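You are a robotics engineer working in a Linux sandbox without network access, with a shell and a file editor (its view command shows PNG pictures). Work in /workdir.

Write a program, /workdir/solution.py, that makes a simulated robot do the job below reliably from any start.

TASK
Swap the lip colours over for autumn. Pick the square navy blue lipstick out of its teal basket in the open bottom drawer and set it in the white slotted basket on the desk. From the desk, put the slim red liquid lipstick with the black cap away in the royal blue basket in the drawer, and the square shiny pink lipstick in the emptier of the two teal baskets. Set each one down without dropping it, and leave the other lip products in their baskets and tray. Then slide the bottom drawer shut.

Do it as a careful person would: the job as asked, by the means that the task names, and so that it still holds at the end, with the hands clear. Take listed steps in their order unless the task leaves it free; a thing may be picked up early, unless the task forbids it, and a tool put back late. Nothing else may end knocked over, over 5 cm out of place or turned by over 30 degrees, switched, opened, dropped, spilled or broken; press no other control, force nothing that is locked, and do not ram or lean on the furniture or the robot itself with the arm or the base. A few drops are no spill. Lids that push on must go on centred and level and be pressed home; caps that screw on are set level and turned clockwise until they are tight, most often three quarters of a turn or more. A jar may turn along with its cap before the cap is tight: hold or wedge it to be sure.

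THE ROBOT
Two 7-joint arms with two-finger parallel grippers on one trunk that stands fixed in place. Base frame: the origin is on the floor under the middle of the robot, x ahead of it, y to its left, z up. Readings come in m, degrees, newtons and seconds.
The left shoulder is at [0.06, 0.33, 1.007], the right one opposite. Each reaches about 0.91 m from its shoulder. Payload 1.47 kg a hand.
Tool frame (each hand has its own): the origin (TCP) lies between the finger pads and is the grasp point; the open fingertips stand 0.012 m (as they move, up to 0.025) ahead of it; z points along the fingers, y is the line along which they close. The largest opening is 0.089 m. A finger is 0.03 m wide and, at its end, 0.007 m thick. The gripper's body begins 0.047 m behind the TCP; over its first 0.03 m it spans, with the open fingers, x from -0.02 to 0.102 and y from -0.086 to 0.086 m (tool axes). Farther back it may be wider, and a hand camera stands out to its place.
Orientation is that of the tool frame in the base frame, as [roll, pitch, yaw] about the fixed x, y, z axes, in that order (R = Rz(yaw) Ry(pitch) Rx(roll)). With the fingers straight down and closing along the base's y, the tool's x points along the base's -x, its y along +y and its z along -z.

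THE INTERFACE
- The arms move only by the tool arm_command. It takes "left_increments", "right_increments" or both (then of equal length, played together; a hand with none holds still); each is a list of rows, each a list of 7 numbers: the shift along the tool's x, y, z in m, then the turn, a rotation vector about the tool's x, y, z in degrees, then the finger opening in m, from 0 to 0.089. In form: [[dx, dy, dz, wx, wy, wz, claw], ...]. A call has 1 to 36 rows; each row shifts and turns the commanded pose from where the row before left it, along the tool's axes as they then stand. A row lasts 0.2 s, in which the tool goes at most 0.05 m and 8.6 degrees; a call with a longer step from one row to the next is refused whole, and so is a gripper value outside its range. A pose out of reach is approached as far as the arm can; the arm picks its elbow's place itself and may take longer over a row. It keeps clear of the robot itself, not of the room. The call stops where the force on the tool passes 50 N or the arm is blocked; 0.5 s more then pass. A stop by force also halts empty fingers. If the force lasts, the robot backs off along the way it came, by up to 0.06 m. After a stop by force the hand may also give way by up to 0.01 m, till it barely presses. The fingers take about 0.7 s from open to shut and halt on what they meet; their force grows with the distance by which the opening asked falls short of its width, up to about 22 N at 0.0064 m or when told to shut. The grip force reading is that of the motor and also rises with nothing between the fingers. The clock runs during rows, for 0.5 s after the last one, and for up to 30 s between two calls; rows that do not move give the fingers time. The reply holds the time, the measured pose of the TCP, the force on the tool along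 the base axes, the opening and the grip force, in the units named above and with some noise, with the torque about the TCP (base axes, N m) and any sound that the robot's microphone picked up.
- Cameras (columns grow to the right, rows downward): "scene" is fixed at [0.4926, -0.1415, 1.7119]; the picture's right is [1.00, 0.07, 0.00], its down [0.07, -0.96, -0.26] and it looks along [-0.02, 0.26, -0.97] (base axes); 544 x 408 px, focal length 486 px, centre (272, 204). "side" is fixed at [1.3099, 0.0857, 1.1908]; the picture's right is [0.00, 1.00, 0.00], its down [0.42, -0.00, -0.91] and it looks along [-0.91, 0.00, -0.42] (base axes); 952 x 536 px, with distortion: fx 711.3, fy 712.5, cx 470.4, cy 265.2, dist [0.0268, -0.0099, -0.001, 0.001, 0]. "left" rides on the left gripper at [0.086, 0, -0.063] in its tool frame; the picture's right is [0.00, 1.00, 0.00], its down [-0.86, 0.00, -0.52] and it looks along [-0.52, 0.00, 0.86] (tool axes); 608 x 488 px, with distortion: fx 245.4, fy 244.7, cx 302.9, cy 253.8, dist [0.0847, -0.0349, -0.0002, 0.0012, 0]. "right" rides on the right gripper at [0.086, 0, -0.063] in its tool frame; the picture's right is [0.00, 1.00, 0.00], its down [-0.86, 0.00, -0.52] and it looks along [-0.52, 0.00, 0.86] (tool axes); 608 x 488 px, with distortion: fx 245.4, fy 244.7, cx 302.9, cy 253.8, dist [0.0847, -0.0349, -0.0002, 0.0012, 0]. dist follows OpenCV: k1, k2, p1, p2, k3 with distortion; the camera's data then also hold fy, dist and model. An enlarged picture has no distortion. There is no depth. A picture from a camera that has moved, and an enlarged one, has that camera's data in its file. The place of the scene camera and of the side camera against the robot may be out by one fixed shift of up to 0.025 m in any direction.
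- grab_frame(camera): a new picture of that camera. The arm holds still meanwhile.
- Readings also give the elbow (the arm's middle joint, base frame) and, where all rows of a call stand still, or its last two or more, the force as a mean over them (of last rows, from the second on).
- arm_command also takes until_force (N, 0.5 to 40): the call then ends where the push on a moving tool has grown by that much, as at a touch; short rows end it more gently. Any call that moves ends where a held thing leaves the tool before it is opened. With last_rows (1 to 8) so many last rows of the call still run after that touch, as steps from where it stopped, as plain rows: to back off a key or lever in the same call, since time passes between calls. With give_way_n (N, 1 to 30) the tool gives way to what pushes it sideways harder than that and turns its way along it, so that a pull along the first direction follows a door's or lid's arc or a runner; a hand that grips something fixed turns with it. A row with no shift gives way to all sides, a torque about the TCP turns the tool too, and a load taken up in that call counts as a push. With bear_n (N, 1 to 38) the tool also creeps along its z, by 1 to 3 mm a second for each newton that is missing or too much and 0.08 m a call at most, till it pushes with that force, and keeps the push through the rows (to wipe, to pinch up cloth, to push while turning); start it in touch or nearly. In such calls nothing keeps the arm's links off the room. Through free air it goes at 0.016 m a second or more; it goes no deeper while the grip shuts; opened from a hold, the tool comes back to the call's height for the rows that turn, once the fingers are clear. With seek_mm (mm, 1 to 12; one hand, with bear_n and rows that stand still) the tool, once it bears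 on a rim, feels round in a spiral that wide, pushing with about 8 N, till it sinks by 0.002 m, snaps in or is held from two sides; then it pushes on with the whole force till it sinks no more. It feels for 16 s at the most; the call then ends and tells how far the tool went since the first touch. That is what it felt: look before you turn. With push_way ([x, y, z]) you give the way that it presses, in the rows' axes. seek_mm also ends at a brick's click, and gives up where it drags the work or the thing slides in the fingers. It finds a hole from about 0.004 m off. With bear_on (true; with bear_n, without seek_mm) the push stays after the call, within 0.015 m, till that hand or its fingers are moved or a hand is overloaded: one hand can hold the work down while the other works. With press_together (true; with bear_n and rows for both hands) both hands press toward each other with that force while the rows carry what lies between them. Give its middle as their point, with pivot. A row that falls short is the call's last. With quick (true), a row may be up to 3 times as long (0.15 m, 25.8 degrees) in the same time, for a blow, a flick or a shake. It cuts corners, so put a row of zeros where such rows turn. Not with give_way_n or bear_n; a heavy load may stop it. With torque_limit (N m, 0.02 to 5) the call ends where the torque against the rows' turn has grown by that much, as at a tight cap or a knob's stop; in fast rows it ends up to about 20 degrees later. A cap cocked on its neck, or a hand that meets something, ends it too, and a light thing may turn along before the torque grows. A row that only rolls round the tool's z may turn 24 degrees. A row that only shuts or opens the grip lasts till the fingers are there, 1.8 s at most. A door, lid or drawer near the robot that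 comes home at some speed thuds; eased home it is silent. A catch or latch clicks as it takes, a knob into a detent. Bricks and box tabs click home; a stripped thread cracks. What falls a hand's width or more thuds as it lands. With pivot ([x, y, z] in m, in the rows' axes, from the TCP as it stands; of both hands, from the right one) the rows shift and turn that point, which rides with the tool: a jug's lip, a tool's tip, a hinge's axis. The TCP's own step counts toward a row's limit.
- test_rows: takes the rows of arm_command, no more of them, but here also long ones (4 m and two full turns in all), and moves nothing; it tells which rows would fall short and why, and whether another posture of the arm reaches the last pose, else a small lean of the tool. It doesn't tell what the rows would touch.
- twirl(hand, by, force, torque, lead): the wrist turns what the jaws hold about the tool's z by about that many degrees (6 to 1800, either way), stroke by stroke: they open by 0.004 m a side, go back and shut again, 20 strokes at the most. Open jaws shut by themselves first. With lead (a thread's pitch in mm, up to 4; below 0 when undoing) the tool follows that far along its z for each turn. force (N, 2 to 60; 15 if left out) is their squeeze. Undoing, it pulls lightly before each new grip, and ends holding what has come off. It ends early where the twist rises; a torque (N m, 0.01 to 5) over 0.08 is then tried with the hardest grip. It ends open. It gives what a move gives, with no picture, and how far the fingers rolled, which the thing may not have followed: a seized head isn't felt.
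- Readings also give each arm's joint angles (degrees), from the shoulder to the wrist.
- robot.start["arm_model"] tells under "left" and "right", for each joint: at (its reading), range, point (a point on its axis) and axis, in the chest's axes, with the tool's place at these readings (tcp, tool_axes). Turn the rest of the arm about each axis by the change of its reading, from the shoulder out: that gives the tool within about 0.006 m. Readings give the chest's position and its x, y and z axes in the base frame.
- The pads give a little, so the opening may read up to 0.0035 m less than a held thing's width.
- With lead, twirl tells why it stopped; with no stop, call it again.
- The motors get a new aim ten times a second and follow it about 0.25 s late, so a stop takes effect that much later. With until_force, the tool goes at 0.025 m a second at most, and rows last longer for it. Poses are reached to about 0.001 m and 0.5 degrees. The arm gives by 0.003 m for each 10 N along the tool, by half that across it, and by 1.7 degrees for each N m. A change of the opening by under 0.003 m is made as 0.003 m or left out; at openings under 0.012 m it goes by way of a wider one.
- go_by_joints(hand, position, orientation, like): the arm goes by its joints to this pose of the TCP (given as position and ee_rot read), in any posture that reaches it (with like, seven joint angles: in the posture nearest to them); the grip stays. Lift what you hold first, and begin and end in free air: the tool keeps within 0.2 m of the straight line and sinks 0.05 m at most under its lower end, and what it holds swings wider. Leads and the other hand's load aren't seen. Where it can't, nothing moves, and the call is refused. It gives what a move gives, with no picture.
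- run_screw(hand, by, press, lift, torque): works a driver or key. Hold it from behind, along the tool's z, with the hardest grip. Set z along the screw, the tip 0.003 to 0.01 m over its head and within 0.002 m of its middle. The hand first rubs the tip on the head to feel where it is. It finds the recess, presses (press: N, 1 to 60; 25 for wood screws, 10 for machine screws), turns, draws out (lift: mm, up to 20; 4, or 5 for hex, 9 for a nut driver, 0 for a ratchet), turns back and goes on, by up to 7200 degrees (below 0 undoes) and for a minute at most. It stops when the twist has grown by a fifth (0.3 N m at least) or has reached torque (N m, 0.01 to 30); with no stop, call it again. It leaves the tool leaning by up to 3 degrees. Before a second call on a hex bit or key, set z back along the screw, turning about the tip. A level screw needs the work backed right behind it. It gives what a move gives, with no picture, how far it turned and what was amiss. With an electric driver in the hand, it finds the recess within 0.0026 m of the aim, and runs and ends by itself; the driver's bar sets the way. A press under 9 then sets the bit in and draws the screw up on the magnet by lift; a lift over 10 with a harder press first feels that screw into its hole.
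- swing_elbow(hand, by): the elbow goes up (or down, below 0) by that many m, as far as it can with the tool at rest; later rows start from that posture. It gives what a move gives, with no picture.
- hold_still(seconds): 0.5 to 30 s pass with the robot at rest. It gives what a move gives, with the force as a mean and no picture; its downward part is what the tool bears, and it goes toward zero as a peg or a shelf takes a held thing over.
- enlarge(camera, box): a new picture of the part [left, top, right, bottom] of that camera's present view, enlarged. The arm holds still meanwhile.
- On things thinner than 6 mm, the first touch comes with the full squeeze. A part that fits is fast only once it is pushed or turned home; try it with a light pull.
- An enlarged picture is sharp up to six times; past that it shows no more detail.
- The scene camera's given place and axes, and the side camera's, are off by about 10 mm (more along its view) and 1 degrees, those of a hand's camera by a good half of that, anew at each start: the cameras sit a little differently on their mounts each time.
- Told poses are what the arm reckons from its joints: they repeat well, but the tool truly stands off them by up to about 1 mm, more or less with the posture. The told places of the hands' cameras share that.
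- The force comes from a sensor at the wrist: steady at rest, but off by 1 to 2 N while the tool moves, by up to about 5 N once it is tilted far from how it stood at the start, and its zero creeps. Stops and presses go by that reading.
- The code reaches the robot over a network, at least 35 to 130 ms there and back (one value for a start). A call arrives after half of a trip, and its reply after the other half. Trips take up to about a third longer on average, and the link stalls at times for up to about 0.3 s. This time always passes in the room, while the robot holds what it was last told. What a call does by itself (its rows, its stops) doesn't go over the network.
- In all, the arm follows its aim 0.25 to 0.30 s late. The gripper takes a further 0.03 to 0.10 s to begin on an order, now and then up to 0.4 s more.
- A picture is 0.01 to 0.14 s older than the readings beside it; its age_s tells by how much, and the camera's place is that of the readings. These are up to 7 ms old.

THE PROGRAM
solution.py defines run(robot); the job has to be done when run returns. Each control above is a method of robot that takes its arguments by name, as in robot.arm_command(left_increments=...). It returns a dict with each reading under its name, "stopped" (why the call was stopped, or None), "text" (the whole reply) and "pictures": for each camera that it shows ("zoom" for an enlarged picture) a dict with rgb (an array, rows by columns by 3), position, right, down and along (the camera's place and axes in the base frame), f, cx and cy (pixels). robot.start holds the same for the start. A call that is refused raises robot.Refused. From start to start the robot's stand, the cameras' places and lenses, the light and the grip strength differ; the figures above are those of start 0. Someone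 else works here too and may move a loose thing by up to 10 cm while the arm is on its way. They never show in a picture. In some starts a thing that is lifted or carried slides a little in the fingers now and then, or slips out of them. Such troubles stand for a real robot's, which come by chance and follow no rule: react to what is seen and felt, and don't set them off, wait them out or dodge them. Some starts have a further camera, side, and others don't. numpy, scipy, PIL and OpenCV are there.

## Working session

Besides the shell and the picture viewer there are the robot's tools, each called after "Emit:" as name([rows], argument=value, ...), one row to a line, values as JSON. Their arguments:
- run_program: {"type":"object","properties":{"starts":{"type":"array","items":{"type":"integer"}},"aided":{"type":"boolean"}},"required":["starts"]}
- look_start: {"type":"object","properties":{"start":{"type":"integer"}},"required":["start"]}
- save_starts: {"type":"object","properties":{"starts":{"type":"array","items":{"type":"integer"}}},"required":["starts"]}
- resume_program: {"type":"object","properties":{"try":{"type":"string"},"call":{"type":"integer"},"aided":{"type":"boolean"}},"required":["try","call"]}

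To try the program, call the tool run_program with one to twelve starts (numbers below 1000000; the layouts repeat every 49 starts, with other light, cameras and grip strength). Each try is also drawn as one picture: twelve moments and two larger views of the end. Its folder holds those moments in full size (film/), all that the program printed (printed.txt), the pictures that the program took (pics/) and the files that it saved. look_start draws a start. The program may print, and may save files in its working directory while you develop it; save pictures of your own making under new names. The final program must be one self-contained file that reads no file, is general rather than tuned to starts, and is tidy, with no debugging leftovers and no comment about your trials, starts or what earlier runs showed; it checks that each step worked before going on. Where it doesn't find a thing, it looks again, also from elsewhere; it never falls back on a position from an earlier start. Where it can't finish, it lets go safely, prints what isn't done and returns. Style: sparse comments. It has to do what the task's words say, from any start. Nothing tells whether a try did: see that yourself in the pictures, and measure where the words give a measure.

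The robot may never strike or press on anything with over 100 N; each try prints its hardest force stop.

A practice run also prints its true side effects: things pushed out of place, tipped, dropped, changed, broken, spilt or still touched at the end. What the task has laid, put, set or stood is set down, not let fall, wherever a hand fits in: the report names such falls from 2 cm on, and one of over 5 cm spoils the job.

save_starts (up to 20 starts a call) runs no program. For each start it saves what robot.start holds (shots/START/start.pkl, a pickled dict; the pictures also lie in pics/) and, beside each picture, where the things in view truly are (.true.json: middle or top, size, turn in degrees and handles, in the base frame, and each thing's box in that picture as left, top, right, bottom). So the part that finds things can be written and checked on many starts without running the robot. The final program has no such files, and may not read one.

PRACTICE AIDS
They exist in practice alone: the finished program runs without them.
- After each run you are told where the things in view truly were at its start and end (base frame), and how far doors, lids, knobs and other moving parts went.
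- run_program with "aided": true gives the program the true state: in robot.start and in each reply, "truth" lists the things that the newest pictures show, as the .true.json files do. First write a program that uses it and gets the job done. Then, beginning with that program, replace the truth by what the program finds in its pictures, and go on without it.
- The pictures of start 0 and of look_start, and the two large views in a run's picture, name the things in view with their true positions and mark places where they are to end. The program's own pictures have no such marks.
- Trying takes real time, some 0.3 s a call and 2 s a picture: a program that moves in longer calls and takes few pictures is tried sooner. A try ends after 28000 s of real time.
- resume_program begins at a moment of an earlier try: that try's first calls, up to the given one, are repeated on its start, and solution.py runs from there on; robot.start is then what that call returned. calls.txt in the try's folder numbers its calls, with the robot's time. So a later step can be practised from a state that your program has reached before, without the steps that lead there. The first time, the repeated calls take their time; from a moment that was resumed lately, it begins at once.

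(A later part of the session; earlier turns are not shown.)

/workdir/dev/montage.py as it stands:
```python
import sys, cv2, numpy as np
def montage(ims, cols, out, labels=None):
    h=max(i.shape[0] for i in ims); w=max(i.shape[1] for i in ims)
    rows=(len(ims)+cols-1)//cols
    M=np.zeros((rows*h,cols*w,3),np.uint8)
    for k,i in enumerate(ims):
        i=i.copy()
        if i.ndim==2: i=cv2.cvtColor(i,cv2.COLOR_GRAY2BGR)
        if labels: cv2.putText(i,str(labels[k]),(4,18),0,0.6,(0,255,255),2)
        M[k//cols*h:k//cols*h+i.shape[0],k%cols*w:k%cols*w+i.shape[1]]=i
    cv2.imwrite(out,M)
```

```bash
cd /workdir; python3 - <<'E'
import json,pickle,os
import numpy as np
allthings={}
for s in sorted(map(int,os.listdir('shots'))):
    st=pickle.load(open(f'shots/{s}/start.pkl','rb'))
    d={}
    for c in st['pictures']:
        for t in json.load(open(f'shots/{s}/pics/000_{c}.true.json'))['things']:
            d[t['name']+('_top' if 'top' in t else '')]=t
    o=np.array(d['lip drawer']['centre'])
    f=lambda n:(np.round(np.array(d[n].get('centre',d[n].get('top')))-o,3)[:2].tolist(),d[n]['yaw'])
    print(s,o,d['lip drawer']['now'],d['lip drawer']['axis'][0],f('navy-cased mocha lipstick'),f('red liquid lipstick'),f('pink-cased rose lipstick'),f('white basket_top'),len(st['pictures']), st['chest position'][2])
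    for k,t in d.items():
        t=dict(t); t.pop('box',0); t.pop('name')
        for a in ('centre','top'):
            if a in t: t[a]=np.round(np.array(t[a])-[o[0],o[1],0],3).tolist()
        allthings.setdefault(k,t)
for k,t in allthings.items(): print(k,t)
E
```

```text
0 [ 0.6   -0.083  0.747] 0.32 0.0 ([-0.091, 0.085], 163.0) ([-0.09, 0.339], 180.0) ([-0.02, 0.343], 180.0) ([0.12, 0.383], -90.0) 4 1.0069
1 [ 0.55  -0.183  0.747] 0.32 0.0 ([-0.091, 0.085], 163.0) ([-0.09, 0.339], 180.0) ([-0.02, 0.343], 180.0) ([0.12, 0.383], -90.0) 4 1.0069
2 [ 0.7   -0.183  0.747] 0.32 0.0 ([-0.091, 0.085], 163.0) ([-0.09, 0.339], 180.0) ([-0.02, 0.343], 180.0) ([0.12, 0.383], -90.0) 4 1.007
3 [ 0.6   -0.183  0.747] 0.32 0.0 ([-0.091, 0.085], 163.0) ([-0.09, 0.339], 180.0) ([-0.02, 0.343], 180.0) ([0.12, 0.383], -90.0) 4 1.0071
4 [ 0.6   -0.083  0.747] 0.32 0.0 ([-0.091, 0.085], 163.0) ([-0.09, 0.339], 180.0) ([-0.02, 0.343], 180.0) ([0.12, 0.383], -90.0) 4 1.007
5 [ 0.55  -0.183  0.747] 0.32 0.0 ([-0.091, 0.085], 163.0) ([-0.09, 0.339], 180.0) ([-0.02, 0.343], 180.0) ([0.12, 0.383], -90.0) 4 1.007
6 [ 0.7   -0.183  0.747] 0.32 0.0 ([-0.091, 0.085], 163.0) ([-0.09, 0.339], 180.0) ([-0.02, 0.343], 180.0) ([0.12, 0.383], -90.0) 4 1.0069
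7 [ 0.6   -0.183  0.747] 0.32 0.0 ([-0.091, 0.085], 163.0) ([-0.09, 0.339], 180.0) ([-0.02, 0.343], 180.0) ([0.12, 0.383], -90.0) 4 1.007
8 [ 0.6   -0.083  0.747] 0.32 0.0 ([-0.091, 0.085], 163.0) ([-0.09, 0.339], 180.0) ([-0.02, 0.343], 180.0) ([0.12, 0.383], -90.0) 4 1.0071
9 [ 0.55  -0.183  0.747] 0.32 0.0 ([-0.091, 0.085], 163.0) ([-0.09, 0.339], 180.0) ([-0.02, 0.343], 180.0) ([0.12, 0.383], -90.0) 4 1.0068
10 [ 0.7   -0.183  0.747] 0.32 0.0 ([-0.091, 0.085], 163.0) ([-0.09, 0.339], 180.0) ([-0.02, 0.343], 180.0) ([0.12, 0.383], -90.0) 4 1.0069
11 [ 0.55  -0.233  0.747] 0.32 0.0 ([-0.091, 0.085], 163.0) ([-0.09, 0.339], 180.0) ([-0.02, 0.343], 180.0) ([0.12, 0.383], -90.0) 4 1.0071
12 [ 0.6   -0.083  0.747] 0.32 0.0 ([-0.091, 0.085], 163.0) ([-0.09, 0.339], 180.0) ([-0.02, 0.343], 180.0) ([0.12, 0.383], -90.0) 4 1.0072
13 [ 0.55  -0.183  0.747] 0.32 0.0 ([-0.091, 0.085], 163.0) ([-0.09, 0.339], 180.0) ([-0.02, 0.343], 180.0) ([0.12, 0.383], -90.0) 4 1.0071
14 [ 0.7   -0.183  0.747] 0.32 0.0 ([-0.091, 0.085], 163.0) ([-0.09, 0.339], 180.0) ([-0.02, 0.343], 180.0) ([0.12, 0.383], -90.0) 4 1.0069
15 [ 0.6   -0.183  0.747] 0.32 0.0 ([-0.091, 0.085], 163.0) ([-0.09, 0.339], 180.0) ([-0.02, 0.343], 180.0) ([0.12, 0.383], -90.0) 4 1.0071
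16 [ 0.6   -0.083  0.747] 0.32 0.0 ([-0.091, 0.085], 163.0) ([-0.09, 0.339], 180.0) ([-0.02, 0.343], 180.0) ([0.12, 0.383], -90.0) 4 1.0069
17 [ 0.55  -0.183  0.747] 0.32 0.0 ([-0.091, 0.085], 163.0) ([-0.09, 0.339], 180.0) ([-0.02, 0.343], 180.0) ([0.12, 0.383], -90.0) 4 1.007
18 [ 0.7   -0.183  0.747] 0.32 0.0 ([-0.091, 0.085], 163.0) ([-0.09, 0.339], 180.0) ([-0.02, 0.343], 180.0) ([0.12, 0.383], -90.0) 4 1.007
19 [ 0.6   -0.183  0.747] 0.32 0.0 ([-0.091, 0.085], 163.0) ([-0.09, 0.339], 180.0) ([-0.02, 0.343], 180.0) ([0.12, 0.383], -90.0) 4 1.007
20 [ 0.6   -0.083  0.747] 0.32 0.0 ([-0.091, 0.085], 163.0) ([-0.09, 0.339], 180.0) ([-0.02, 0.343], 180.0) ([0.12, 0.383], -90.0) 4 1.0072
21 [ 0.55  -0.183  0.747] 0.32 0.0 ([-0.091, 0.085], 163.0) ([-0.09, 0.339], 180.0) ([-0.02, 0.343], 180.0) ([0.12, 0.383], -90.0) 4 1.0069
22 [ 0.7   -0.183  0.747] 0.32 0.0 ([-0.091, 0.085], 163.0) ([-0.09, 0.339], 180.0) ([-0.02, 0.343], 180.0) ([0.12, 0.383], -90.0) 4 1.007
23 [ 0.6   -0.183  0.747] 0.32 0.0 ([-0.091, 0.085], 163.0) ([-0.09, 0.339], 180.0) ([-0.02, 0.343], 180.0) ([0.12, 0.383], -90.0) 4 1.0071
24 [ 0.6   -0.083  0.747] 0.32 0.0 ([-0.091, 0.085], 163.0) ([-0.09, 0.339], 180.0) ([-0.02, 0.343], 180.0) ([0.12, 0.383], -90.0) 4 1.0069
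25 [ 0.55  -0.183  0.747] 0.32 0.0 ([-0.091, 0.085], 163.0) ([-0.09, 0.339], 180.0) ([-0.02, 0.343], 180.0) ([0.12, 0.383], -90.0) 4 1.007
26 [ 0.7   -0.183  0.747] 0.32 0.0 ([-0.091, 0.085], 163.0) ([-0.09, 0.339], 180.0) ([-0.02, 0.343], 180.0) ([0.12, 0.383], -90.0) 4 1.007
27 [ 0.6   -0.183  0.747] 0.32 0.0 ([-0.091, 0.085], 163.0) ([-0.09, 0.339], 180.0) ([-0.02, 0.343], 180.0) ([0.12, 0.383], -90.0) 4 1.007
28 [ 0.6   -0.083  0.747] 0.32 0.0 ([-0.091, 0.085], 163.0) ([-0.09, 0.339], 180.0) ([-0.02, 0.343], 180.0) ([0.12, 0.383], -90.0) 4 1.0071
29 [ 0.55  -0.183  0.747] 0.32 0.0 ([-0.091, 0.085], 163.0) ([-0.09, 0.339], 180.0) ([-0.02, 0.343], 180.0) ([0.12, 0.383], -90.0) 4 1.0069
30 [ 0.7   -0.183  0.747] 0.32 0.0 ([-0.091, 0.085], 163.0) ([-0.09, 0.339], 180.0) ([-0.02, 0.343], 180.0) ([0.12, 0.383], -90.0) 4 1.007
31 [ 0.55  -0.233  0.747] 0.32 0.0 ([-0.091, 0.085], 163.0) ([-0.09, 0.339], 180.0) ([-0.02, 0.343], 180.0) ([0.12, 0.383], -90.0) 4 1.007
32 [ 0.55  -0.183  0.747] 0.32 0.0 ([-0.091, 0.085], 163.0) ([-0.09, 0.339], 180.0) ([-0.02, 0.343], 180.0) ([0.12, 0.383], -90.0) 4 1.007
33 [ 0.7   -0.183  0.747] 0.32 0.0 ([-0.091, 0.085], 163.0) ([-0.09, 0.339], 180.0) ([-0.02, 0.343], 180.0) ([0.12, 0.383], -90.0) 4 1.007
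34 [ 0.6   -0.183  0.747] 0.32 0.0 ([-0.091, 0.085], 163.0) ([-0.09, 0.339], 180.0) ([-0.02, 0.343], 180.0) ([0.12, 0.383], -90.0) 4 1.0071
35 [ 0.7   -0.183  0.747] 0.32 0.0 ([-0.091, 0.085], 163.0) ([-0.09, 0.339], 180.0) ([-0.02, 0.343], 180.0) ([0.12, 0.383], -90.0) 4 1.007
36 [ 0.55  -0.233  0.747] 0.32 0.0 ([-0.091, 0.085], 163.0) ([-0.09, 0.339], 180.0) ([-0.02, 0.343], 180.0) ([0.12, 0.383], -90.0) 4 1.0071
37 [ 0.7   -0.183  0.747] 0.32 0.0 ([-0.091, 0.085], 163.0) ([-0.09, 0.339], 180.0) ([-0.02, 0.343], 180.0) ([0.12, 0.383], -90.0) 4 1.007
38 [ 0.6   -0.183  0.747] 0.32 0.0 ([-0.091, 0.085], 163.0) ([-0.09, 0.339], 180.0) ([-0.02, 0.343], 180.0) ([0.12, 0.383], -90.0) 4 1.0068
39 [ 0.6   -0.183  0.747] 0.32 0.0 ([-0.091, 0.085], 163.0) ([-0.09, 0.339], 180.0) ([-0.02, 0.343], 180.0) ([0.12, 0.383], -90.0) 4 1.0071
40 [ 0.55  -0.233  0.747] 0.32 0.0 ([-0.091, 0.085], 163.0) ([-0.09, 0.339], 180.0) ([-0.02, 0.343], 180.0) ([0.12, 0.383], -90.0) 4 1.0072
41 [ 0.6   -0.183  0.747] 0.32 0.0 ([-0.091, 0.085], 163.0) ([-0.09, 0.339], 180.0) ([-0.02, 0.343], 180.0) ([0.12, 0.383], -90.0) 4 1.0071
42 [ 0.6   -0.183  0.747] 0.32 0.0 ([-0.091, 0.085], 163.0) ([-0.09, 0.339], 180.0) ([-0.02, 0.343], 180.0) ([0.12, 0.383], -90.0) 4 1.0071
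43 [ 0.6   -0.183  0.747] 0.32 0.0 ([-0.091, 0.085], 163.0) ([-0.09, 0.339], 180.0) ([-0.02, 0.343], 180.0) ([0.12, 0.383], -90.0) 4 1.0072
44 [ 0.55  -0.233  0.747] 0.32 0.0 ([-0.091, 0.085], 163.0) ([-0.09, 0.339], 180.0) ([-0.02, 0.343], 180.0) ([0.12, 0.383], -90.0) 4 1.0068
45 [ 0.6   -0.183  0.747] 0.32 0.0 ([-0.091, 0.085], 163.0) ([-0.09, 0.339], 180.0) ([-0.02, 0.343], 180.0) ([0.12, 0.383], -90.0) 4 1.007
46 [ 0.6   -0.183  0.747] 0.32 0.0 ([-0.091, 0.085], 163.0) ([-0.09, 0.339], 180.0) ([-0.02, 0.343], 180.0) ([0.12, 0.383], -90.0) 4 1.0069
47 [ 0.6   -0.183  0.747] 0.32 0.0 ([-0.091, 0.085], 163.0) ([-0.09, 0.339], 180.0) ([-0.02, 0.343], 180.0) ([0.12, 0.383], -90.0) 4 1.007
48 [ 0.6   -0.183  0.747] 0.32 0.0 ([-0.091, 0.085], 163.0) ([-0.09, 0.339], 180.0) ([-0.02, 0.343], 180.0) ([0.12, 0.383], -90.0) 4 1.007
49 [ 0.6   -0.083  0.747] 0.32 0.0 ([-0.091, 0.085], 163.0) ([-0.09, 0.339], 180.0) ([-0.02, 0.343], 180.0) ([0.12, 0.383], -90.0) 4 1.0069
50 [ 0.55  -0.183  0.747] 0.32 0.0 ([-0.091, 0.085], 163.0) ([-0.09, 0.339], 180.0) ([-0.02, 0.343], 180.0) ([0.12, 0.383], -90.0) 4 1.007
51 [ 0.7   -0.183  0.747] 0.32 0.0 ([-0.091, 0.085], 163.0) ([-0.09, 0.339], 180.0) ([-0.02, 0.343], 180.0) ([0.12, 0.383], -90.0) 4 1.007
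98 [ 0.6   -0.083  0.747] 0.32 0.0 ([-0.091, 0.085], 163.0) ([-0.09, 0.339], 180.0) ([-0.02, 0.343], 180.0) ([0.12, 0.383], -90.0) 4 1.0071
1000 [ 0.6   -0.083  0.747] 0.32 0.0 ([-0.091, 0.085], 163.0) ([-0.09, 0.339], 180.0) ([-0.02, 0.343], 180.0) ([0.12, 0.383], -90.0) 4 1.0071
12345 [ 0.6   -0.183  0.747] 0.32 0.0 ([-0.091, 0.085], 163.0) ([-0.09, 0.339], 180.0) ([-0.02, 0.343], 180.0) ([0.12, 0.383], -90.0) 4 1.0071
500001 [ 0.55  -0.183  0.747] 0.32 0.0 ([-0.091, 0.085], 163.0) ([-0.09, 0.339], 180.0) ([-0.02, 0.343], 180.0) ([0.12, 0.383], -90.0) 4 1.0071
navy-cased mocha lipstick {'centre': [-0.091, 0.085, 0.74], 'size': [0.02, 0.02, 0.032], 'yaw': 163.0, 'tilt': 90, 'foot_top_z': [0.73, 0.75]}
white basket_top {'top': [0.12, 0.383, 0.722], 'size': [0.1, 0.134], 'yaw': -90.0}
red liquid lipstick {'centre': [-0.09, 0.339, 0.728], 'size': [0.015, 0.015, 0.088], 'yaw': 180.0, 'tilt': 90, 'foot_top_z': [0.72, 0.735]}
blue basket_top {'top': [-0.057, -0.064, 0.73], 'size': [0.097, 0.135], 'yaw': 179.0}
pink-cased rose lipstick {'centre': [-0.02, 0.343, 0.735], 'size': [0.02, 0.02, 0.029], 'yaw': 180.0, 'tilt': 0, 'foot_top_z': [0.72, 0.749]}
nudes basket_top {'top': [-0.068, 0.1, 0.73], 'size': [0.099, 0.133], 'yaw': -179.0}
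lip drawer {'centre': [0.0, 0.0, 0.747], 'handles': [[0.6, 0.134, 0.762]], 'moves': 'slides', 'axis': [0.0, 1.0, 0.0], 'now': 0.32, 'shut_open': [0.0, 0.32]}
beige concealer {'centre': [-0.09, -0.215, 0.928], 'size': [0.017, 0.017, 0.075], 'yaw': 180.0, 'tilt': 90, 'foot_top_z': [0.92, 0.937]}
bronzer compact lid {'centre': [-0.015, -0.197, 0.93], 'moves': 'turns', 'axis': [1.0, 0.0, 0.0], 'pivot': [0.585, -0.314, 0.928], 'now': -0.0, 'shut_open': [0.0, 125.0]}
bronzer compact {'centre': [-0.015, -0.197, 0.924], 'size': [0.068, 0.068, 0.008], 'yaw': 180.0, 'tilt': 0, 'foot_top_z': [0.92, 0.928]}
beige concealer cap {'centre': [-0.09, -0.236, 0.928], 'size': [0.017, 0.017, 0.091], 'yaw': 180.0, 'tilt': 90, 'foot_top_z': [0.92, 0.937]}
teal-cased black mascara {'centre': [-0.075, -0.218, 0.832], 'size': [0.017, 0.017, 0.082], 'yaw': 180.0, 'tilt': 90, 'foot_top_z': [0.824, 0.841]}
hand mirror {'centre': [0.0, -0.287, 1.026], 'size': [0.235, 0.115, 0.012], 'yaw': -172.0, 'tilt': 0, 'foot_top_z': [1.02, 1.032], 'handles': [[0.67, -0.36, 1.026]]}
blue basket {'centre': [-0.057, -0.064, 0.756], 'size': [0.119, 0.157, 0.056], 'yaw': 179.0, 'tilt': 0, 'foot_top_z': [0.728, 0.784]}
copper lip gloss {'centre': [-0.082, -0.054, 0.738], 'size': [0.016, 0.016, 0.078], 'yaw': 177.0, 'tilt': 90, 'foot_top_z': [0.73, 0.746]}
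plum liquid lipstick {'centre': [-0.061, -0.054, 0.738], 'size': [0.016, 0.016, 0.081], 'yaw': 177.0, 'tilt': 90, 'foot_top_z': [0.73, 0.746]}
pink-cased rose lipstick cap {'centre': [-0.02, 0.343, 0.767], 'size': [0.02, 0.02, 0.035], 'yaw': 180.0, 'tilt': 0, 'foot_top_z': [0.749, 0.785]}
nude lip liner {'centre': [-0.102, -0.232, 0.828], 'size': [0.008, 0.008, 0.109], 'yaw': 180.0, 'tilt': 90, 'foot_top_z': [0.824, 0.833]}
red liquid lipstick cap {'centre': [-0.09, 0.319, 0.728], 'size': [0.015, 0.015, 0.103], 'yaw': 180.0, 'tilt': 90, 'foot_top_z': [0.72, 0.735]}
navy-cased mocha lipstick cap {'centre': [-0.101, 0.053, 0.74], 'size': [0.02, 0.02, 0.034], 'yaw': 163.0, 'tilt': 90, 'foot_top_z': [0.73, 0.75]}
copper lip gloss cap {'centre': [-0.083, -0.075, 0.738], 'size': [0.016, 0.016, 0.095], 'yaw': 177.0, 'tilt': 90, 'foot_top_z': [0.73, 0.746]}
blush compact lid {'centre': [0.075, -0.197, 0.93], 'moves': 'turns', 'axis': [1.0, 0.0, 0.0], 'pivot': [0.675, -0.314, 0.928], 'now': -0.0, 'shut_open': [0.0, 125.0]}
blush compact {'centre': [0.075, -0.197, 0.924], 'size': [0.068, 0.068, 0.008], 'yaw': 180.0, 'tilt': 0, 'foot_top_z': [0.92, 0.928]}
teal-cased black mascara cap {'centre': [-0.075, -0.243, 0.832], 'size': [0.017, 0.017, 0.105], 'yaw': 180.0, 'tilt': 90, 'foot_top_z': [0.824, 0.841]}
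green eyeshadow palette lid {'centre': [0.035, -0.197, 0.834], 'moves': 'turns', 'axis': [1.0, 0.0, 0.0], 'pivot': [0.635, -0.316, 0.832], 'now': -0.0, 'shut_open': [0.0, 125.0]}
gold-cased chestnut lipstick cap {'centre': [0.017, -0.057, 0.757], 'size': [0.015, 0.015, 0.041], 'yaw': 177.0, 'tilt': 90, 'foot_top_z': [0.749, 0.764]}
gold-cased chestnut lipstick {'centre': [0.019, -0.016, 0.757], 'size': [0.015, 0.015, 0.041], 'yaw': 177.0, 'tilt': 90, 'foot_top_z': [0.749, 0.764]}
green eyeshadow palette {'centre': [0.035, -0.197, 0.828], 'size': [0.155, 0.072, 0.008], 'yaw': 180.0, 'tilt': 0, 'foot_top_z': [0.824, 0.832]}
bronze-cased brown lipstick cap {'centre': [-0.069, 0.16, 0.739], 'size': [0.018, 0.018, 0.036], 'yaw': 91.0, 'tilt': 90, 'foot_top_z': [0.73, 0.748]}
nudes basket {'centre': [-0.068, 0.1, 0.756], 'size': [0.125, 0.159, 0.056], 'yaw': -179.0, 'tilt': 0, 'foot_top_z': [0.728, 0.784]}
slim gold-cased sand lipstick cap {'centre': [-0.076, 0.142, 0.737], 'size': [0.013, 0.013, 0.035], 'yaw': 88.0, 'tilt': 90, 'foot_top_z': [0.73, 0.743]}
black-cased dark red lipstick {'centre': [-0.037, -0.042, 0.739], 'size': [0.018, 0.018, 0.034], 'yaw': 177.0, 'tilt': 90, 'foot_top_z': [0.73, 0.748]}
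plum liquid lipstick cap {'centre': [-0.062, -0.076, 0.738], 'size': [0.016, 0.016, 0.1], 'yaw': 177.0, 'tilt': 90, 'foot_top_z': [0.73, 0.746]}
black-cased dark red lipstick cap {'centre': [-0.04, -0.084, 0.739], 'size': [0.018, 0.018, 0.051], 'yaw': 177.0, 'tilt': 90, 'foot_top_z': [0.73, 0.748]}
bronze-cased brown lipstick {'centre': [-0.039, 0.161, 0.739], 'size': [0.018, 0.018, 0.024], 'yaw': 91.0, 'tilt': 90, 'foot_top_z': [0.73, 0.748]}
slim gold-cased sand lipstick {'centre': [-0.047, 0.141, 0.737], 'size': [0.013, 0.013, 0.023], 'yaw': 88.0, 'tilt': 90, 'foot_top_z': [0.73, 0.743]}
white basket {'centre': [0.12, 0.383, 0.748], 'size': [0.125, 0.159, 0.056], 'yaw': -90.0, 'tilt': 0, 'foot_top_z': [0.72, 0.776]}
coral lip gloss {'centre': [0.035, -0.048, 0.757], 'size': [0.016, 0.016, 0.097], 'yaw': 174.0, 'tilt': 90, 'foot_top_z': [0.749, 0.765]}
wine liquid lipstick {'centre': [-0.021, -0.054, 0.738], 'size': [0.016, 0.016, 0.071], 'yaw': 177.0, 'tilt': 90, 'foot_top_z': [0.73, 0.746]}
pressed foundation compact lid {'centre': [-0.015, -0.292, 0.93], 'moves': 'turns', 'axis': [1.0, 0.0, 0.0], 'pivot': [0.585, -0.509, 0.928], 'now': -0.0, 'shut_open': [0.0, 125.0]}
face drawer {'centre': [0.0, -0.32, 0.939], 'handles': [[0.6, -0.286, 0.954]], 'moves': 'slides', 'axis': [0.0, 1.0, 0.0], 'now': 0.0, 'shut_open': [0.0, 0.32]}
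```

```bash
cd /workdir; cat > dev/lib0.py <<'E'
import numpy as np, cv2, pickle
from scipy.spatial.transform import Rotation as Rot
def rpy(a): return Rot.from_euler('xyz',a,degrees=True).as_matrix()
def down(yaw, lean=0.0, side=0.0):
    return rpy([180,0,yaw])@rpy([0,lean,0])@rpy([side,0,0])
class B:
    def __init__(s,robot):
        s.r=robot; s.last=robot.start; s.claw={'left':0.089,'right':0.089}; s.log=[]
    def pose(s,h): return np.array(s.last[h+'_position']), rpy(s.last[h+'_ee_rot'])
    def rows(s,h,p1,R1,claw,step=0.04,ang=8):
        p,R=s.pose(h)
        rv=Rot.from_matrix(R.T@R1).as_rotvec()
        n=int(max(1,np.ceil(np.linalg.norm(p1-p)/step),np.ceil(np.degrees(np.linalg.norm(rv))/ang)))
        out=[]
        for k in range(n):
            Rk=R@Rot.from_rotvec(rv*k/n).as_matrix()
            out.append([*map(float,Rk.T@(p1-p)/n),*map(float,np.degrees(rv)/n),claw])
        return out
    def move(s,h,p1,R1=None,claw=None,step=0.04,**kw):
        if claw is not None: s.claw[h]=claw
        if R1 is None: R1=s.pose(h)[1]
        rows=s.rows(h,np.array(p1,float),R1,s.claw[h],step)
        for i in range(0,len(rows),36):
            s.last=s.r.arm_command(**{h+'_increments':rows[i:i+36]},**kw)
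        p,R=s.pose(h)
        print(h,'to',np.round(p1,4),'err',np.round((p-p1)*1000,1),'ang',round(np.degrees(Rot.from_matrix(R.T@R1).magnitude()),2),'stop',s.last['stopped'],'F',s.last[h+'_contact_force'],'gap',s.last[h+'_finger_gap'],'J',s.last[h+'_joint angles'],'t',s.last['clock'],list(s.last.get('pictures',{})))
        return s.last
    def grip(s,h,c):
        s.claw[h]=c
        s.last=s.r.arm_command(**{h+'_increments':[[0,0,0,0,0,0,c]]})
        print(h,'grip',c,s.last[h+'_finger_gap'],s.last[h+'_grasp_force'])
    def pic(s,cam,box=None,tag=''):
        r=s.r.grab_frame(camera=cam) if box is None else s.r.enlarge(camera=cam,box=box)
        p=r['pictures'][cam if box is None else 'zoom']
        s.log.append(dict(cam=cam,box=box,tag=tag,pic=p,read={k:v for k,v in r.items() if k not in('pictures','arm_model')},last={k:v for k,v in s.last.items() if k not in('pictures','arm_model')}))
        return p
    def save(s): pickle.dump(s.log,open('log.pkl','wb'))
E
cat dev/lib0.py > solution.py; cat >> solution.py <<'E'
def run(robot):
    b=B(robot)
    b.move('right',[0.30,-0.35,1.10])
    print(b.last['text'])
    b.move('left',[0.72,0.15,0.95],down(180))
    b.pic('side'); 
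    p=b.pic('side',[380,0,780,300]); print({k:(v.shape if k=='rgb' else v) for k,v in p.items()})
    b.grip('left',0.035)
    b.pic('side',[380,0,780,300])
    b.pic('left')
    b.move('left',[0.72,0.15,0.95],down(270))
    b.pic('side',[380,0,780,300])
    b.grip('left',0.089)
    b.move('left',[0.6,0.05,0.95],down(270))
    b.pic('left')
    b.move('left',[0.52,0.0,0.93],down(180,-25))
    b.pic('left')
    p=b.pic('left',[100,100,400,340]); print({k:(v.shape if k=='rgb' else v) for k,v in p.items()})
    b.pic('side',[150,150,550,450])
    r=robot.test_rows(left_increments=[[0,-0.3,0.1,0,0,0,0.089]])
    print({k:v for k,v in r.items() if k!='pictures'})
    r=robot.test_rows(left_increments=[[0,0.03,0.0,0,0,0,0.089]])
    print({k:v for k,v in r.items() if k!='pictures'})
    b.save()
E
```

```text
(no output)
```

Emit:
run_program(starts=[0])

```text
start 0: the program ran to its end; ended at 18 s after 18 calls; force stops 0; side effects: none; picture: runs/004_start0/film.png
truly, at the start (base frame, m): navy-cased mocha lipstick middle [0.509, 0.002, 0.74], turned 163.0 degrees; white basket top [0.72, 0.3, 0.722], turned -90.0 degrees; red liquid lipstick middle [0.51, 0.256, 0.728], turned 180.0 degrees; blue basket top [0.543, -0.147, 0.73], turned 179.0 degrees; pink-cased rose lipstick middle [0.58, 0.26, 0.735], turned 180.0 degrees; nudes basket top [0.532, 0.017, 0.73], turned -179.0 degrees; lip drawer middle [0.6, -0.083, 0.747], slid to 0.32 (shut 0.0, open 0.32); beige concealer middle [0.51, -0.298, 0.928], turned 180.0 degrees; bronzer compact lid middle [0.585, -0.28, 0.93], turned to -0.0 degrees (shut 0.0, open 125.0); bronzer compact middle [0.585, -0.28, 0.924], turned 180.0 degrees; beige concealer cap middle [0.51, -0.319, 0.928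], turned 180.0 degrees; teal-cased black mascara middle [0.525, -0.301, 0.832], turned 180.0 degrees; hand mirror middle [0.6, -0.37, 1.026], turned -172.0 degrees; blue basket middle [0.543, -0.147, 0.756], turned 179.0 degrees; copper lip gloss middle [0.518, -0.137, 0.738], turned 177.0 degrees; plum liquid lipstick middle [0.539, -0.137, 0.738], turned 177.0 degrees
truly, at the end (base frame, m): navy-cased mocha lipstick middle [0.509, 0.002, 0.74], turned 163.0 degrees; white basket top [0.72, 0.3, 0.722], turned -90.0 degrees; red liquid lipstick middle [0.51, 0.256, 0.728], turned 180.0 degrees; blue basket top [0.543, -0.147, 0.73], turned 179.0 degrees; pink-cased rose lipstick middle [0.58, 0.26, 0.735], turned 180.0 degrees; nudes basket top [0.532, 0.017, 0.73], turned -179.0 degrees; lip drawer middle [0.6, -0.083, 0.747], slid to 0.32 (shut 0.0, open 0.32); nudes basket middle [0.532, 0.017, 0.756], turned -179.0 degrees; lip balm tube cap middle [0.616, -0.012, 0.763], turned 173.0 degrees; navy-cased mocha lipstick cap middle [0.499, -0.03, 0.74], turned 163.0 degrees; lip balm tube middle [0.621, 0.025, 0.762], turned 173.0 degrees; clear-capped taupe lipstick cap middle [0.574, 0.01, 0.739], turned 180.0 degrees; clear-capped taupe lipstick sleeve middle [0.574, 0.014, 0.739], turned to 0.0 degrees (shut 0.0, open 540.0); slim gold-cased sand lipstick cap middle [0.524, 0.059, 0.737], turned 88.0 degrees; clear-capped taupe lipstick middle [0.574, 0.043, 0.739], turned 180.0 degrees; slim gold-cased sand lipstick middle [0.553, 0.058, 0.737], turned 88.0 degrees
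truly, parts that move: lip drawer slides from 0 (shut) to 320 (open) mm: 320 at the start, 320 to 320 on the way, 320 at the end; bronzer compact lid turns from 0 (shut) to 125 (open) degrees: -0 at the start, -0 to -0 on the way, -0 at the end; face drawer slides from 0 (shut) to 320 (open) mm: 0 at the start, 0 to 0 on the way, 0 at the end; foundation pump slides from 0 (shut) to 5 (open) mm: -0 at the start, -0 to -0 on the way, -0 at the end; clear-capped taupe lipstick sleeve turns from 0 (shut) to 540 (open) degrees: 0 at the start, 0 to 0 on the way, 0 at the end

left_contact_force: [0.4, 0.2, -0.2]
left_wrist_torque: [-0.03, 0.07, -0.01]
left_finger_gap: 0.0888
left_grasp_force: 0.2
left_joint angles: [58.6, -30.6, -32.5, 123.4, -16.0, 83.3, -148.3]
left_elbow: [0.0262, 0.4389, 1.2818]
right_position: [0.2989, -0.3498, 1.0998]
right_ee_rot: [179.9, 0.1, 180.0]
right_contact_force: [0.2, -0.2, 0.4]
right_wrist_torque: [0.04, 0.04, 0.0]
right_finger_gap: 0.0888
right_grasp_force: 0.0
right_joint angles: [30.6, -50.5, -19.5, 131.8, -14.9, 96.6, -163.9]
right_elbow: [-0.0989, -0.4438, 1.2321]
right joints allow a turn about the tool's z of: [360.0, -90.0]
chest position: [0.0001, 0.0002, 1.0069]
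chest axes: [[1.0, -0.0001, 0.0], [0.0001, 1.0, -0.0001], [0.0, 0.0001, 1.0]]
left to [0.72 0.15 0.95] err [ 0.5 -0.2  2.1] ang 0.14 stop None F [0.0, 0.0, -0.2] gap 0.0888 J [27.0, 53.6, -29.6, 43.3, 23.4, 87.2, -172.8] t 5.4 []
{'position': array([1.3099, 0.0857, 1.1908]), 'right': array([6.e-04, 1.e+00, 0.e+00]), 'down': array([ 4.176e-01, -3.000e-04, -9.086e-01]), 'along': array([-9.086e-01,  6.000e-04, -4.176e-01]), 'f': 1279.9, 'cx': 280.3, 'cy': 474.1, 'age_s': 0.02, 'rgb': (537, 952, 3)}
left grip 0.035 0.0349 0.1
left to [0.72 0.15 0.95] err [-0.3  1.  -0.4] ang 0.22 stop None F [-0.1, -0.9, 0.1] gap 0.0349 J [31.2, 55.5, -41.0, 44.0, 32.8, 88.5, -85.7] t 10.7 []
left grip 0.089 0.0884 0.0
left to [0.6  0.05 0.95] err [0.5 0.2 0.5] ang 0.32 stop None F [0.0, 0.2, 0.0] gap 0.0884 J [60.6, 36.5, -47.2, 80.4, 26.6, 74.7, -77.9] t 14.1 []
left to [0.52 0.   0.93] err [-0.4 -0.6  0. ] ang 0.37 stop None F [0.6, 0.3, -0.3] gap 0.0884 J [85.2, 13.0, -47.5, 120.1, -11.7, 31.9, -131.4] t 17.2 []
{'position': array([4.157e-01, 7.000e-04, 9.506e-01]), 'right': array([ 0.0038,  1.    , -0.0015]), 'down': array([ 5.545e-01, -8.000e-04,  8.322e-01]), 'along': array([ 0.8322, -0.004 , -0.5545]), 'f': 507.5, 'cx': 407.2, 'cy': 309.7, 'age_s': 0.044, 'rgb': (486, 608, 3)}
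{'stopped': None, 'text': 'left hand would fall short: row 1 (row 1: the arm is stretched; short by 0.027 m and 0.0 degrees; no clear posture reaches the last pose from here; it does with the tool turned by [-27.0, 0.0, -13.0] degrees about the base axes)', 'left hand would fall short': 'row 1 (row 1: the arm is stretched; short by 0.027 m and 0.0 degrees; no clear posture reaches the last pose from here; it does with the tool turned by [-27.0, 0.0, -13.0] degrees about the base axes)'}
{'stopped': None, 'text': 'every row is in reach', 'every row is in reach': ''}
```

```bash
cd /workdir; ls runs/004_start0 runs/004_start0/pics; cat runs/004_start0/calls.txt | cut -c1-150 | head -8; python3 -c "
import sys,glob; sys.path.insert(0,'dev')
from montage import *
f=sorted(glob.glob('runs/004_start0/pics/*zoom.png')); print(f)
montage([cv2.imread(x) for x in [f[0],f[1],f[2],f[4]]],2,'dev/m0.png')
"
```

```text
runs/004_start0:
calls.txt
film
film.png
log.pkl
pics
printed.txt
solution.py

runs/004_start0/pics:
000_left.json
000_left.png
000_right.json
000_right.png
000_scene.json
000_scene.png
000_side.json
000_side.png
004_side.json
004_side.png
005_zoom.json
005_zoom.png
007_zoom.json
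007_zoom.png
008_left.json
008_left.png
011_zoom.json
011_zoom.png
014_left.json
014_left.png
017_left.json
017_left.png
018_zoom.json
018_zoom.png
019_zoom.json
019_zoom.png
1 2.2 s arm_command
2 5.4 s arm_command
3 5.5 s grab_frame
4 5.5 s enlarge
5 7.5 s arm_command
6 7.5 s enlarge
7 7.6 s grab_frame
8 10.7 s arm_command
['runs/004_start0/pics/005_zoom.png', 'runs/004_start0/pics/007_zoom.png', 'runs/004_start0/pics/011_zoom.png', 'runs/004_start0/pics/018_zoom.png', 'runs/004_start0/pics/019_zoom.png']
```

View /workdir/dev/m0.png

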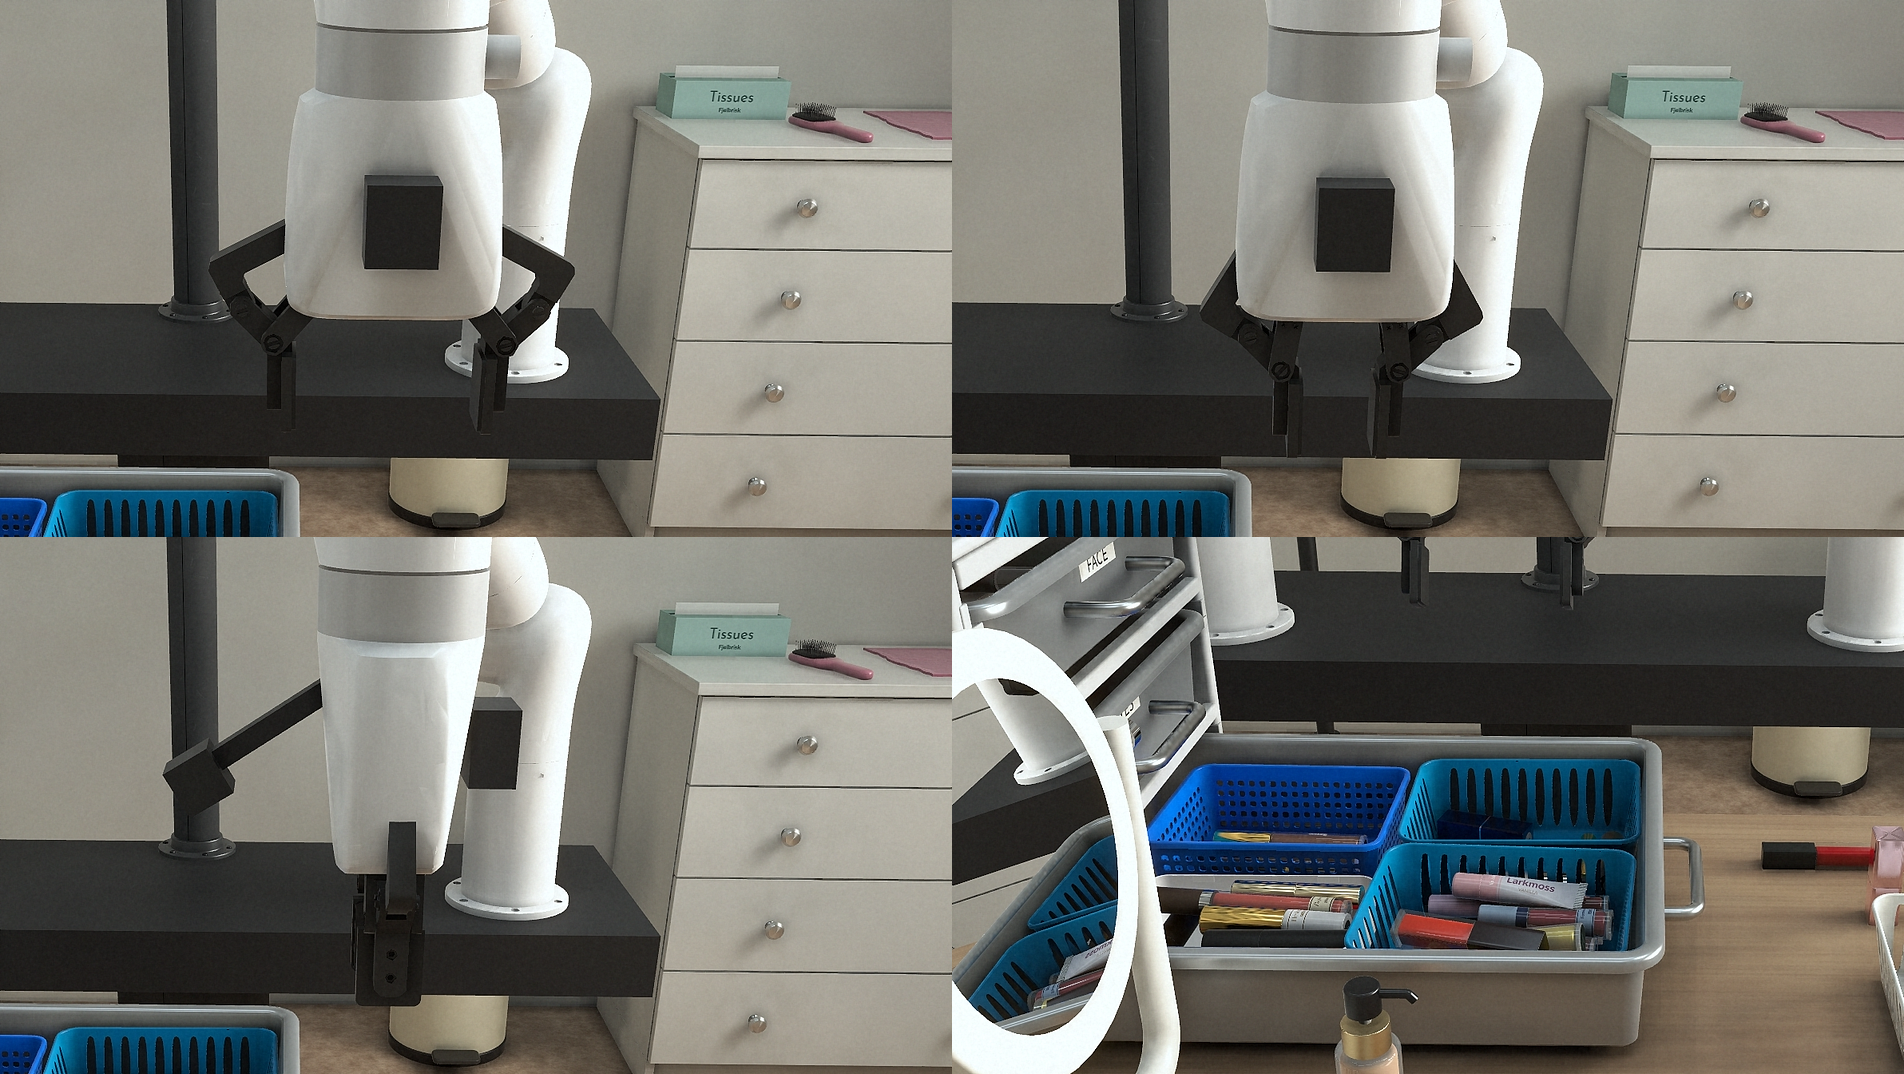

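```bash
cd /workdir; python3 -c "
import sys,glob; sys.path.insert(0,'dev')
from montage import *
f=['008_left','014_left','017_left','018_zoom']
montage([cv2.imread('runs/004_start0/pics/'+x+'.png') for x in f],2,'dev/m0.png')
"; cat runs/004_start0/pics/018_zoom.json
```

```text
{"position": [0.4157, 0.0007, 0.9506], "right": [0.0038, 1.0, -0.0015], "down": [0.5545, -0.0008, 0.8322], "along": [0.8322, -0.004, -0.5545], "f": 507.5, "cx": 407.2, "cy": 309.7, "age_s": 0.044}
```

View /workdir/dev/m0.png

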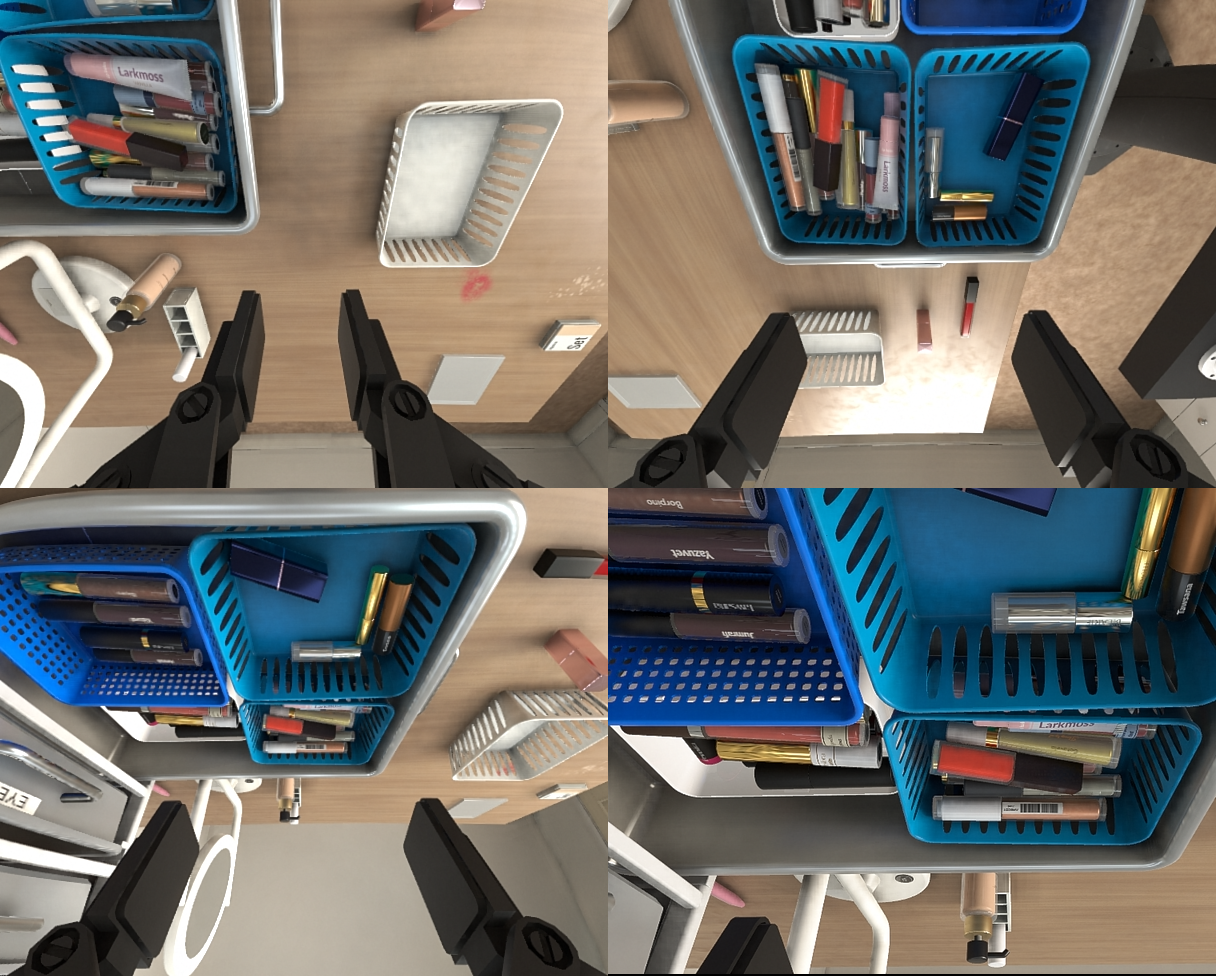

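```bash
cd /workdir; cat dev/lib0.py > solution.py; cat >> solution.py <<'E'
def world(yaw,tx=0,ty=0):
    return rpy([tx,ty,0])@rpy([180,0,yaw])
def run(robot):
    b=B(robot)
    tr=robot.start['truth']
    tr=tr['things'] if isinstance(tr,dict) else tr
    D=np.array([t for t in tr if t['name']=='lip drawer'][0]['centre']); D[2]=0.72
    print(D)
    p,R=b.pose('right'); b.move('right',[min(p[0],0.36),p[1],1.10]); b.move('right',[0.28,-0.40,1.10])
    for off,R in [((-0.04,0.14,0.24),world(180)),((-0.10,0.10,0.20),world(215,0,-15)),((-0.06,0.14,0.22),world(270,-10,0)),((-0.10,0.12,0.17),world(315,-15,0)),((-0.08,0.18,0.22),world(350,0,0)),
                  ((-0.03,0.36,0.24),world(270)),((0.0,0.34,0.22),world(215,0,10)),((-0.06,0.30,0.18),world(190,0,-20))]:
        b.move('left',D+off,R); b.pic('left',tag=str(off))
    b.move('left',[0.35,0.42,1.05],world(200))
    b.move('right',[0.34,D[1]+0.05,1.10])
    for off,R in [((-0.08,0.05,0.26),world(180)),((-0.12,0.06,0.20),world(135,0,-15)),((-0.07,0.02,0.22),world(90,10,0)),((-0.12,0.08,0.20),world(45,0,0)),((-0.12,0.2,0.20),world(110,15,-10)),((-0.10,0.26,0.15),world(170,20,-20))]:
        b.move('right',D+off,R); b.pic('right',tag=str(off))
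    b.pic('scene')
    pickle.dump(dict(log=b.log,D=D,start={k:v for k,v in robot.start.items()}),open('log.pkl','wb'))
E
```

```text
(no output)
```

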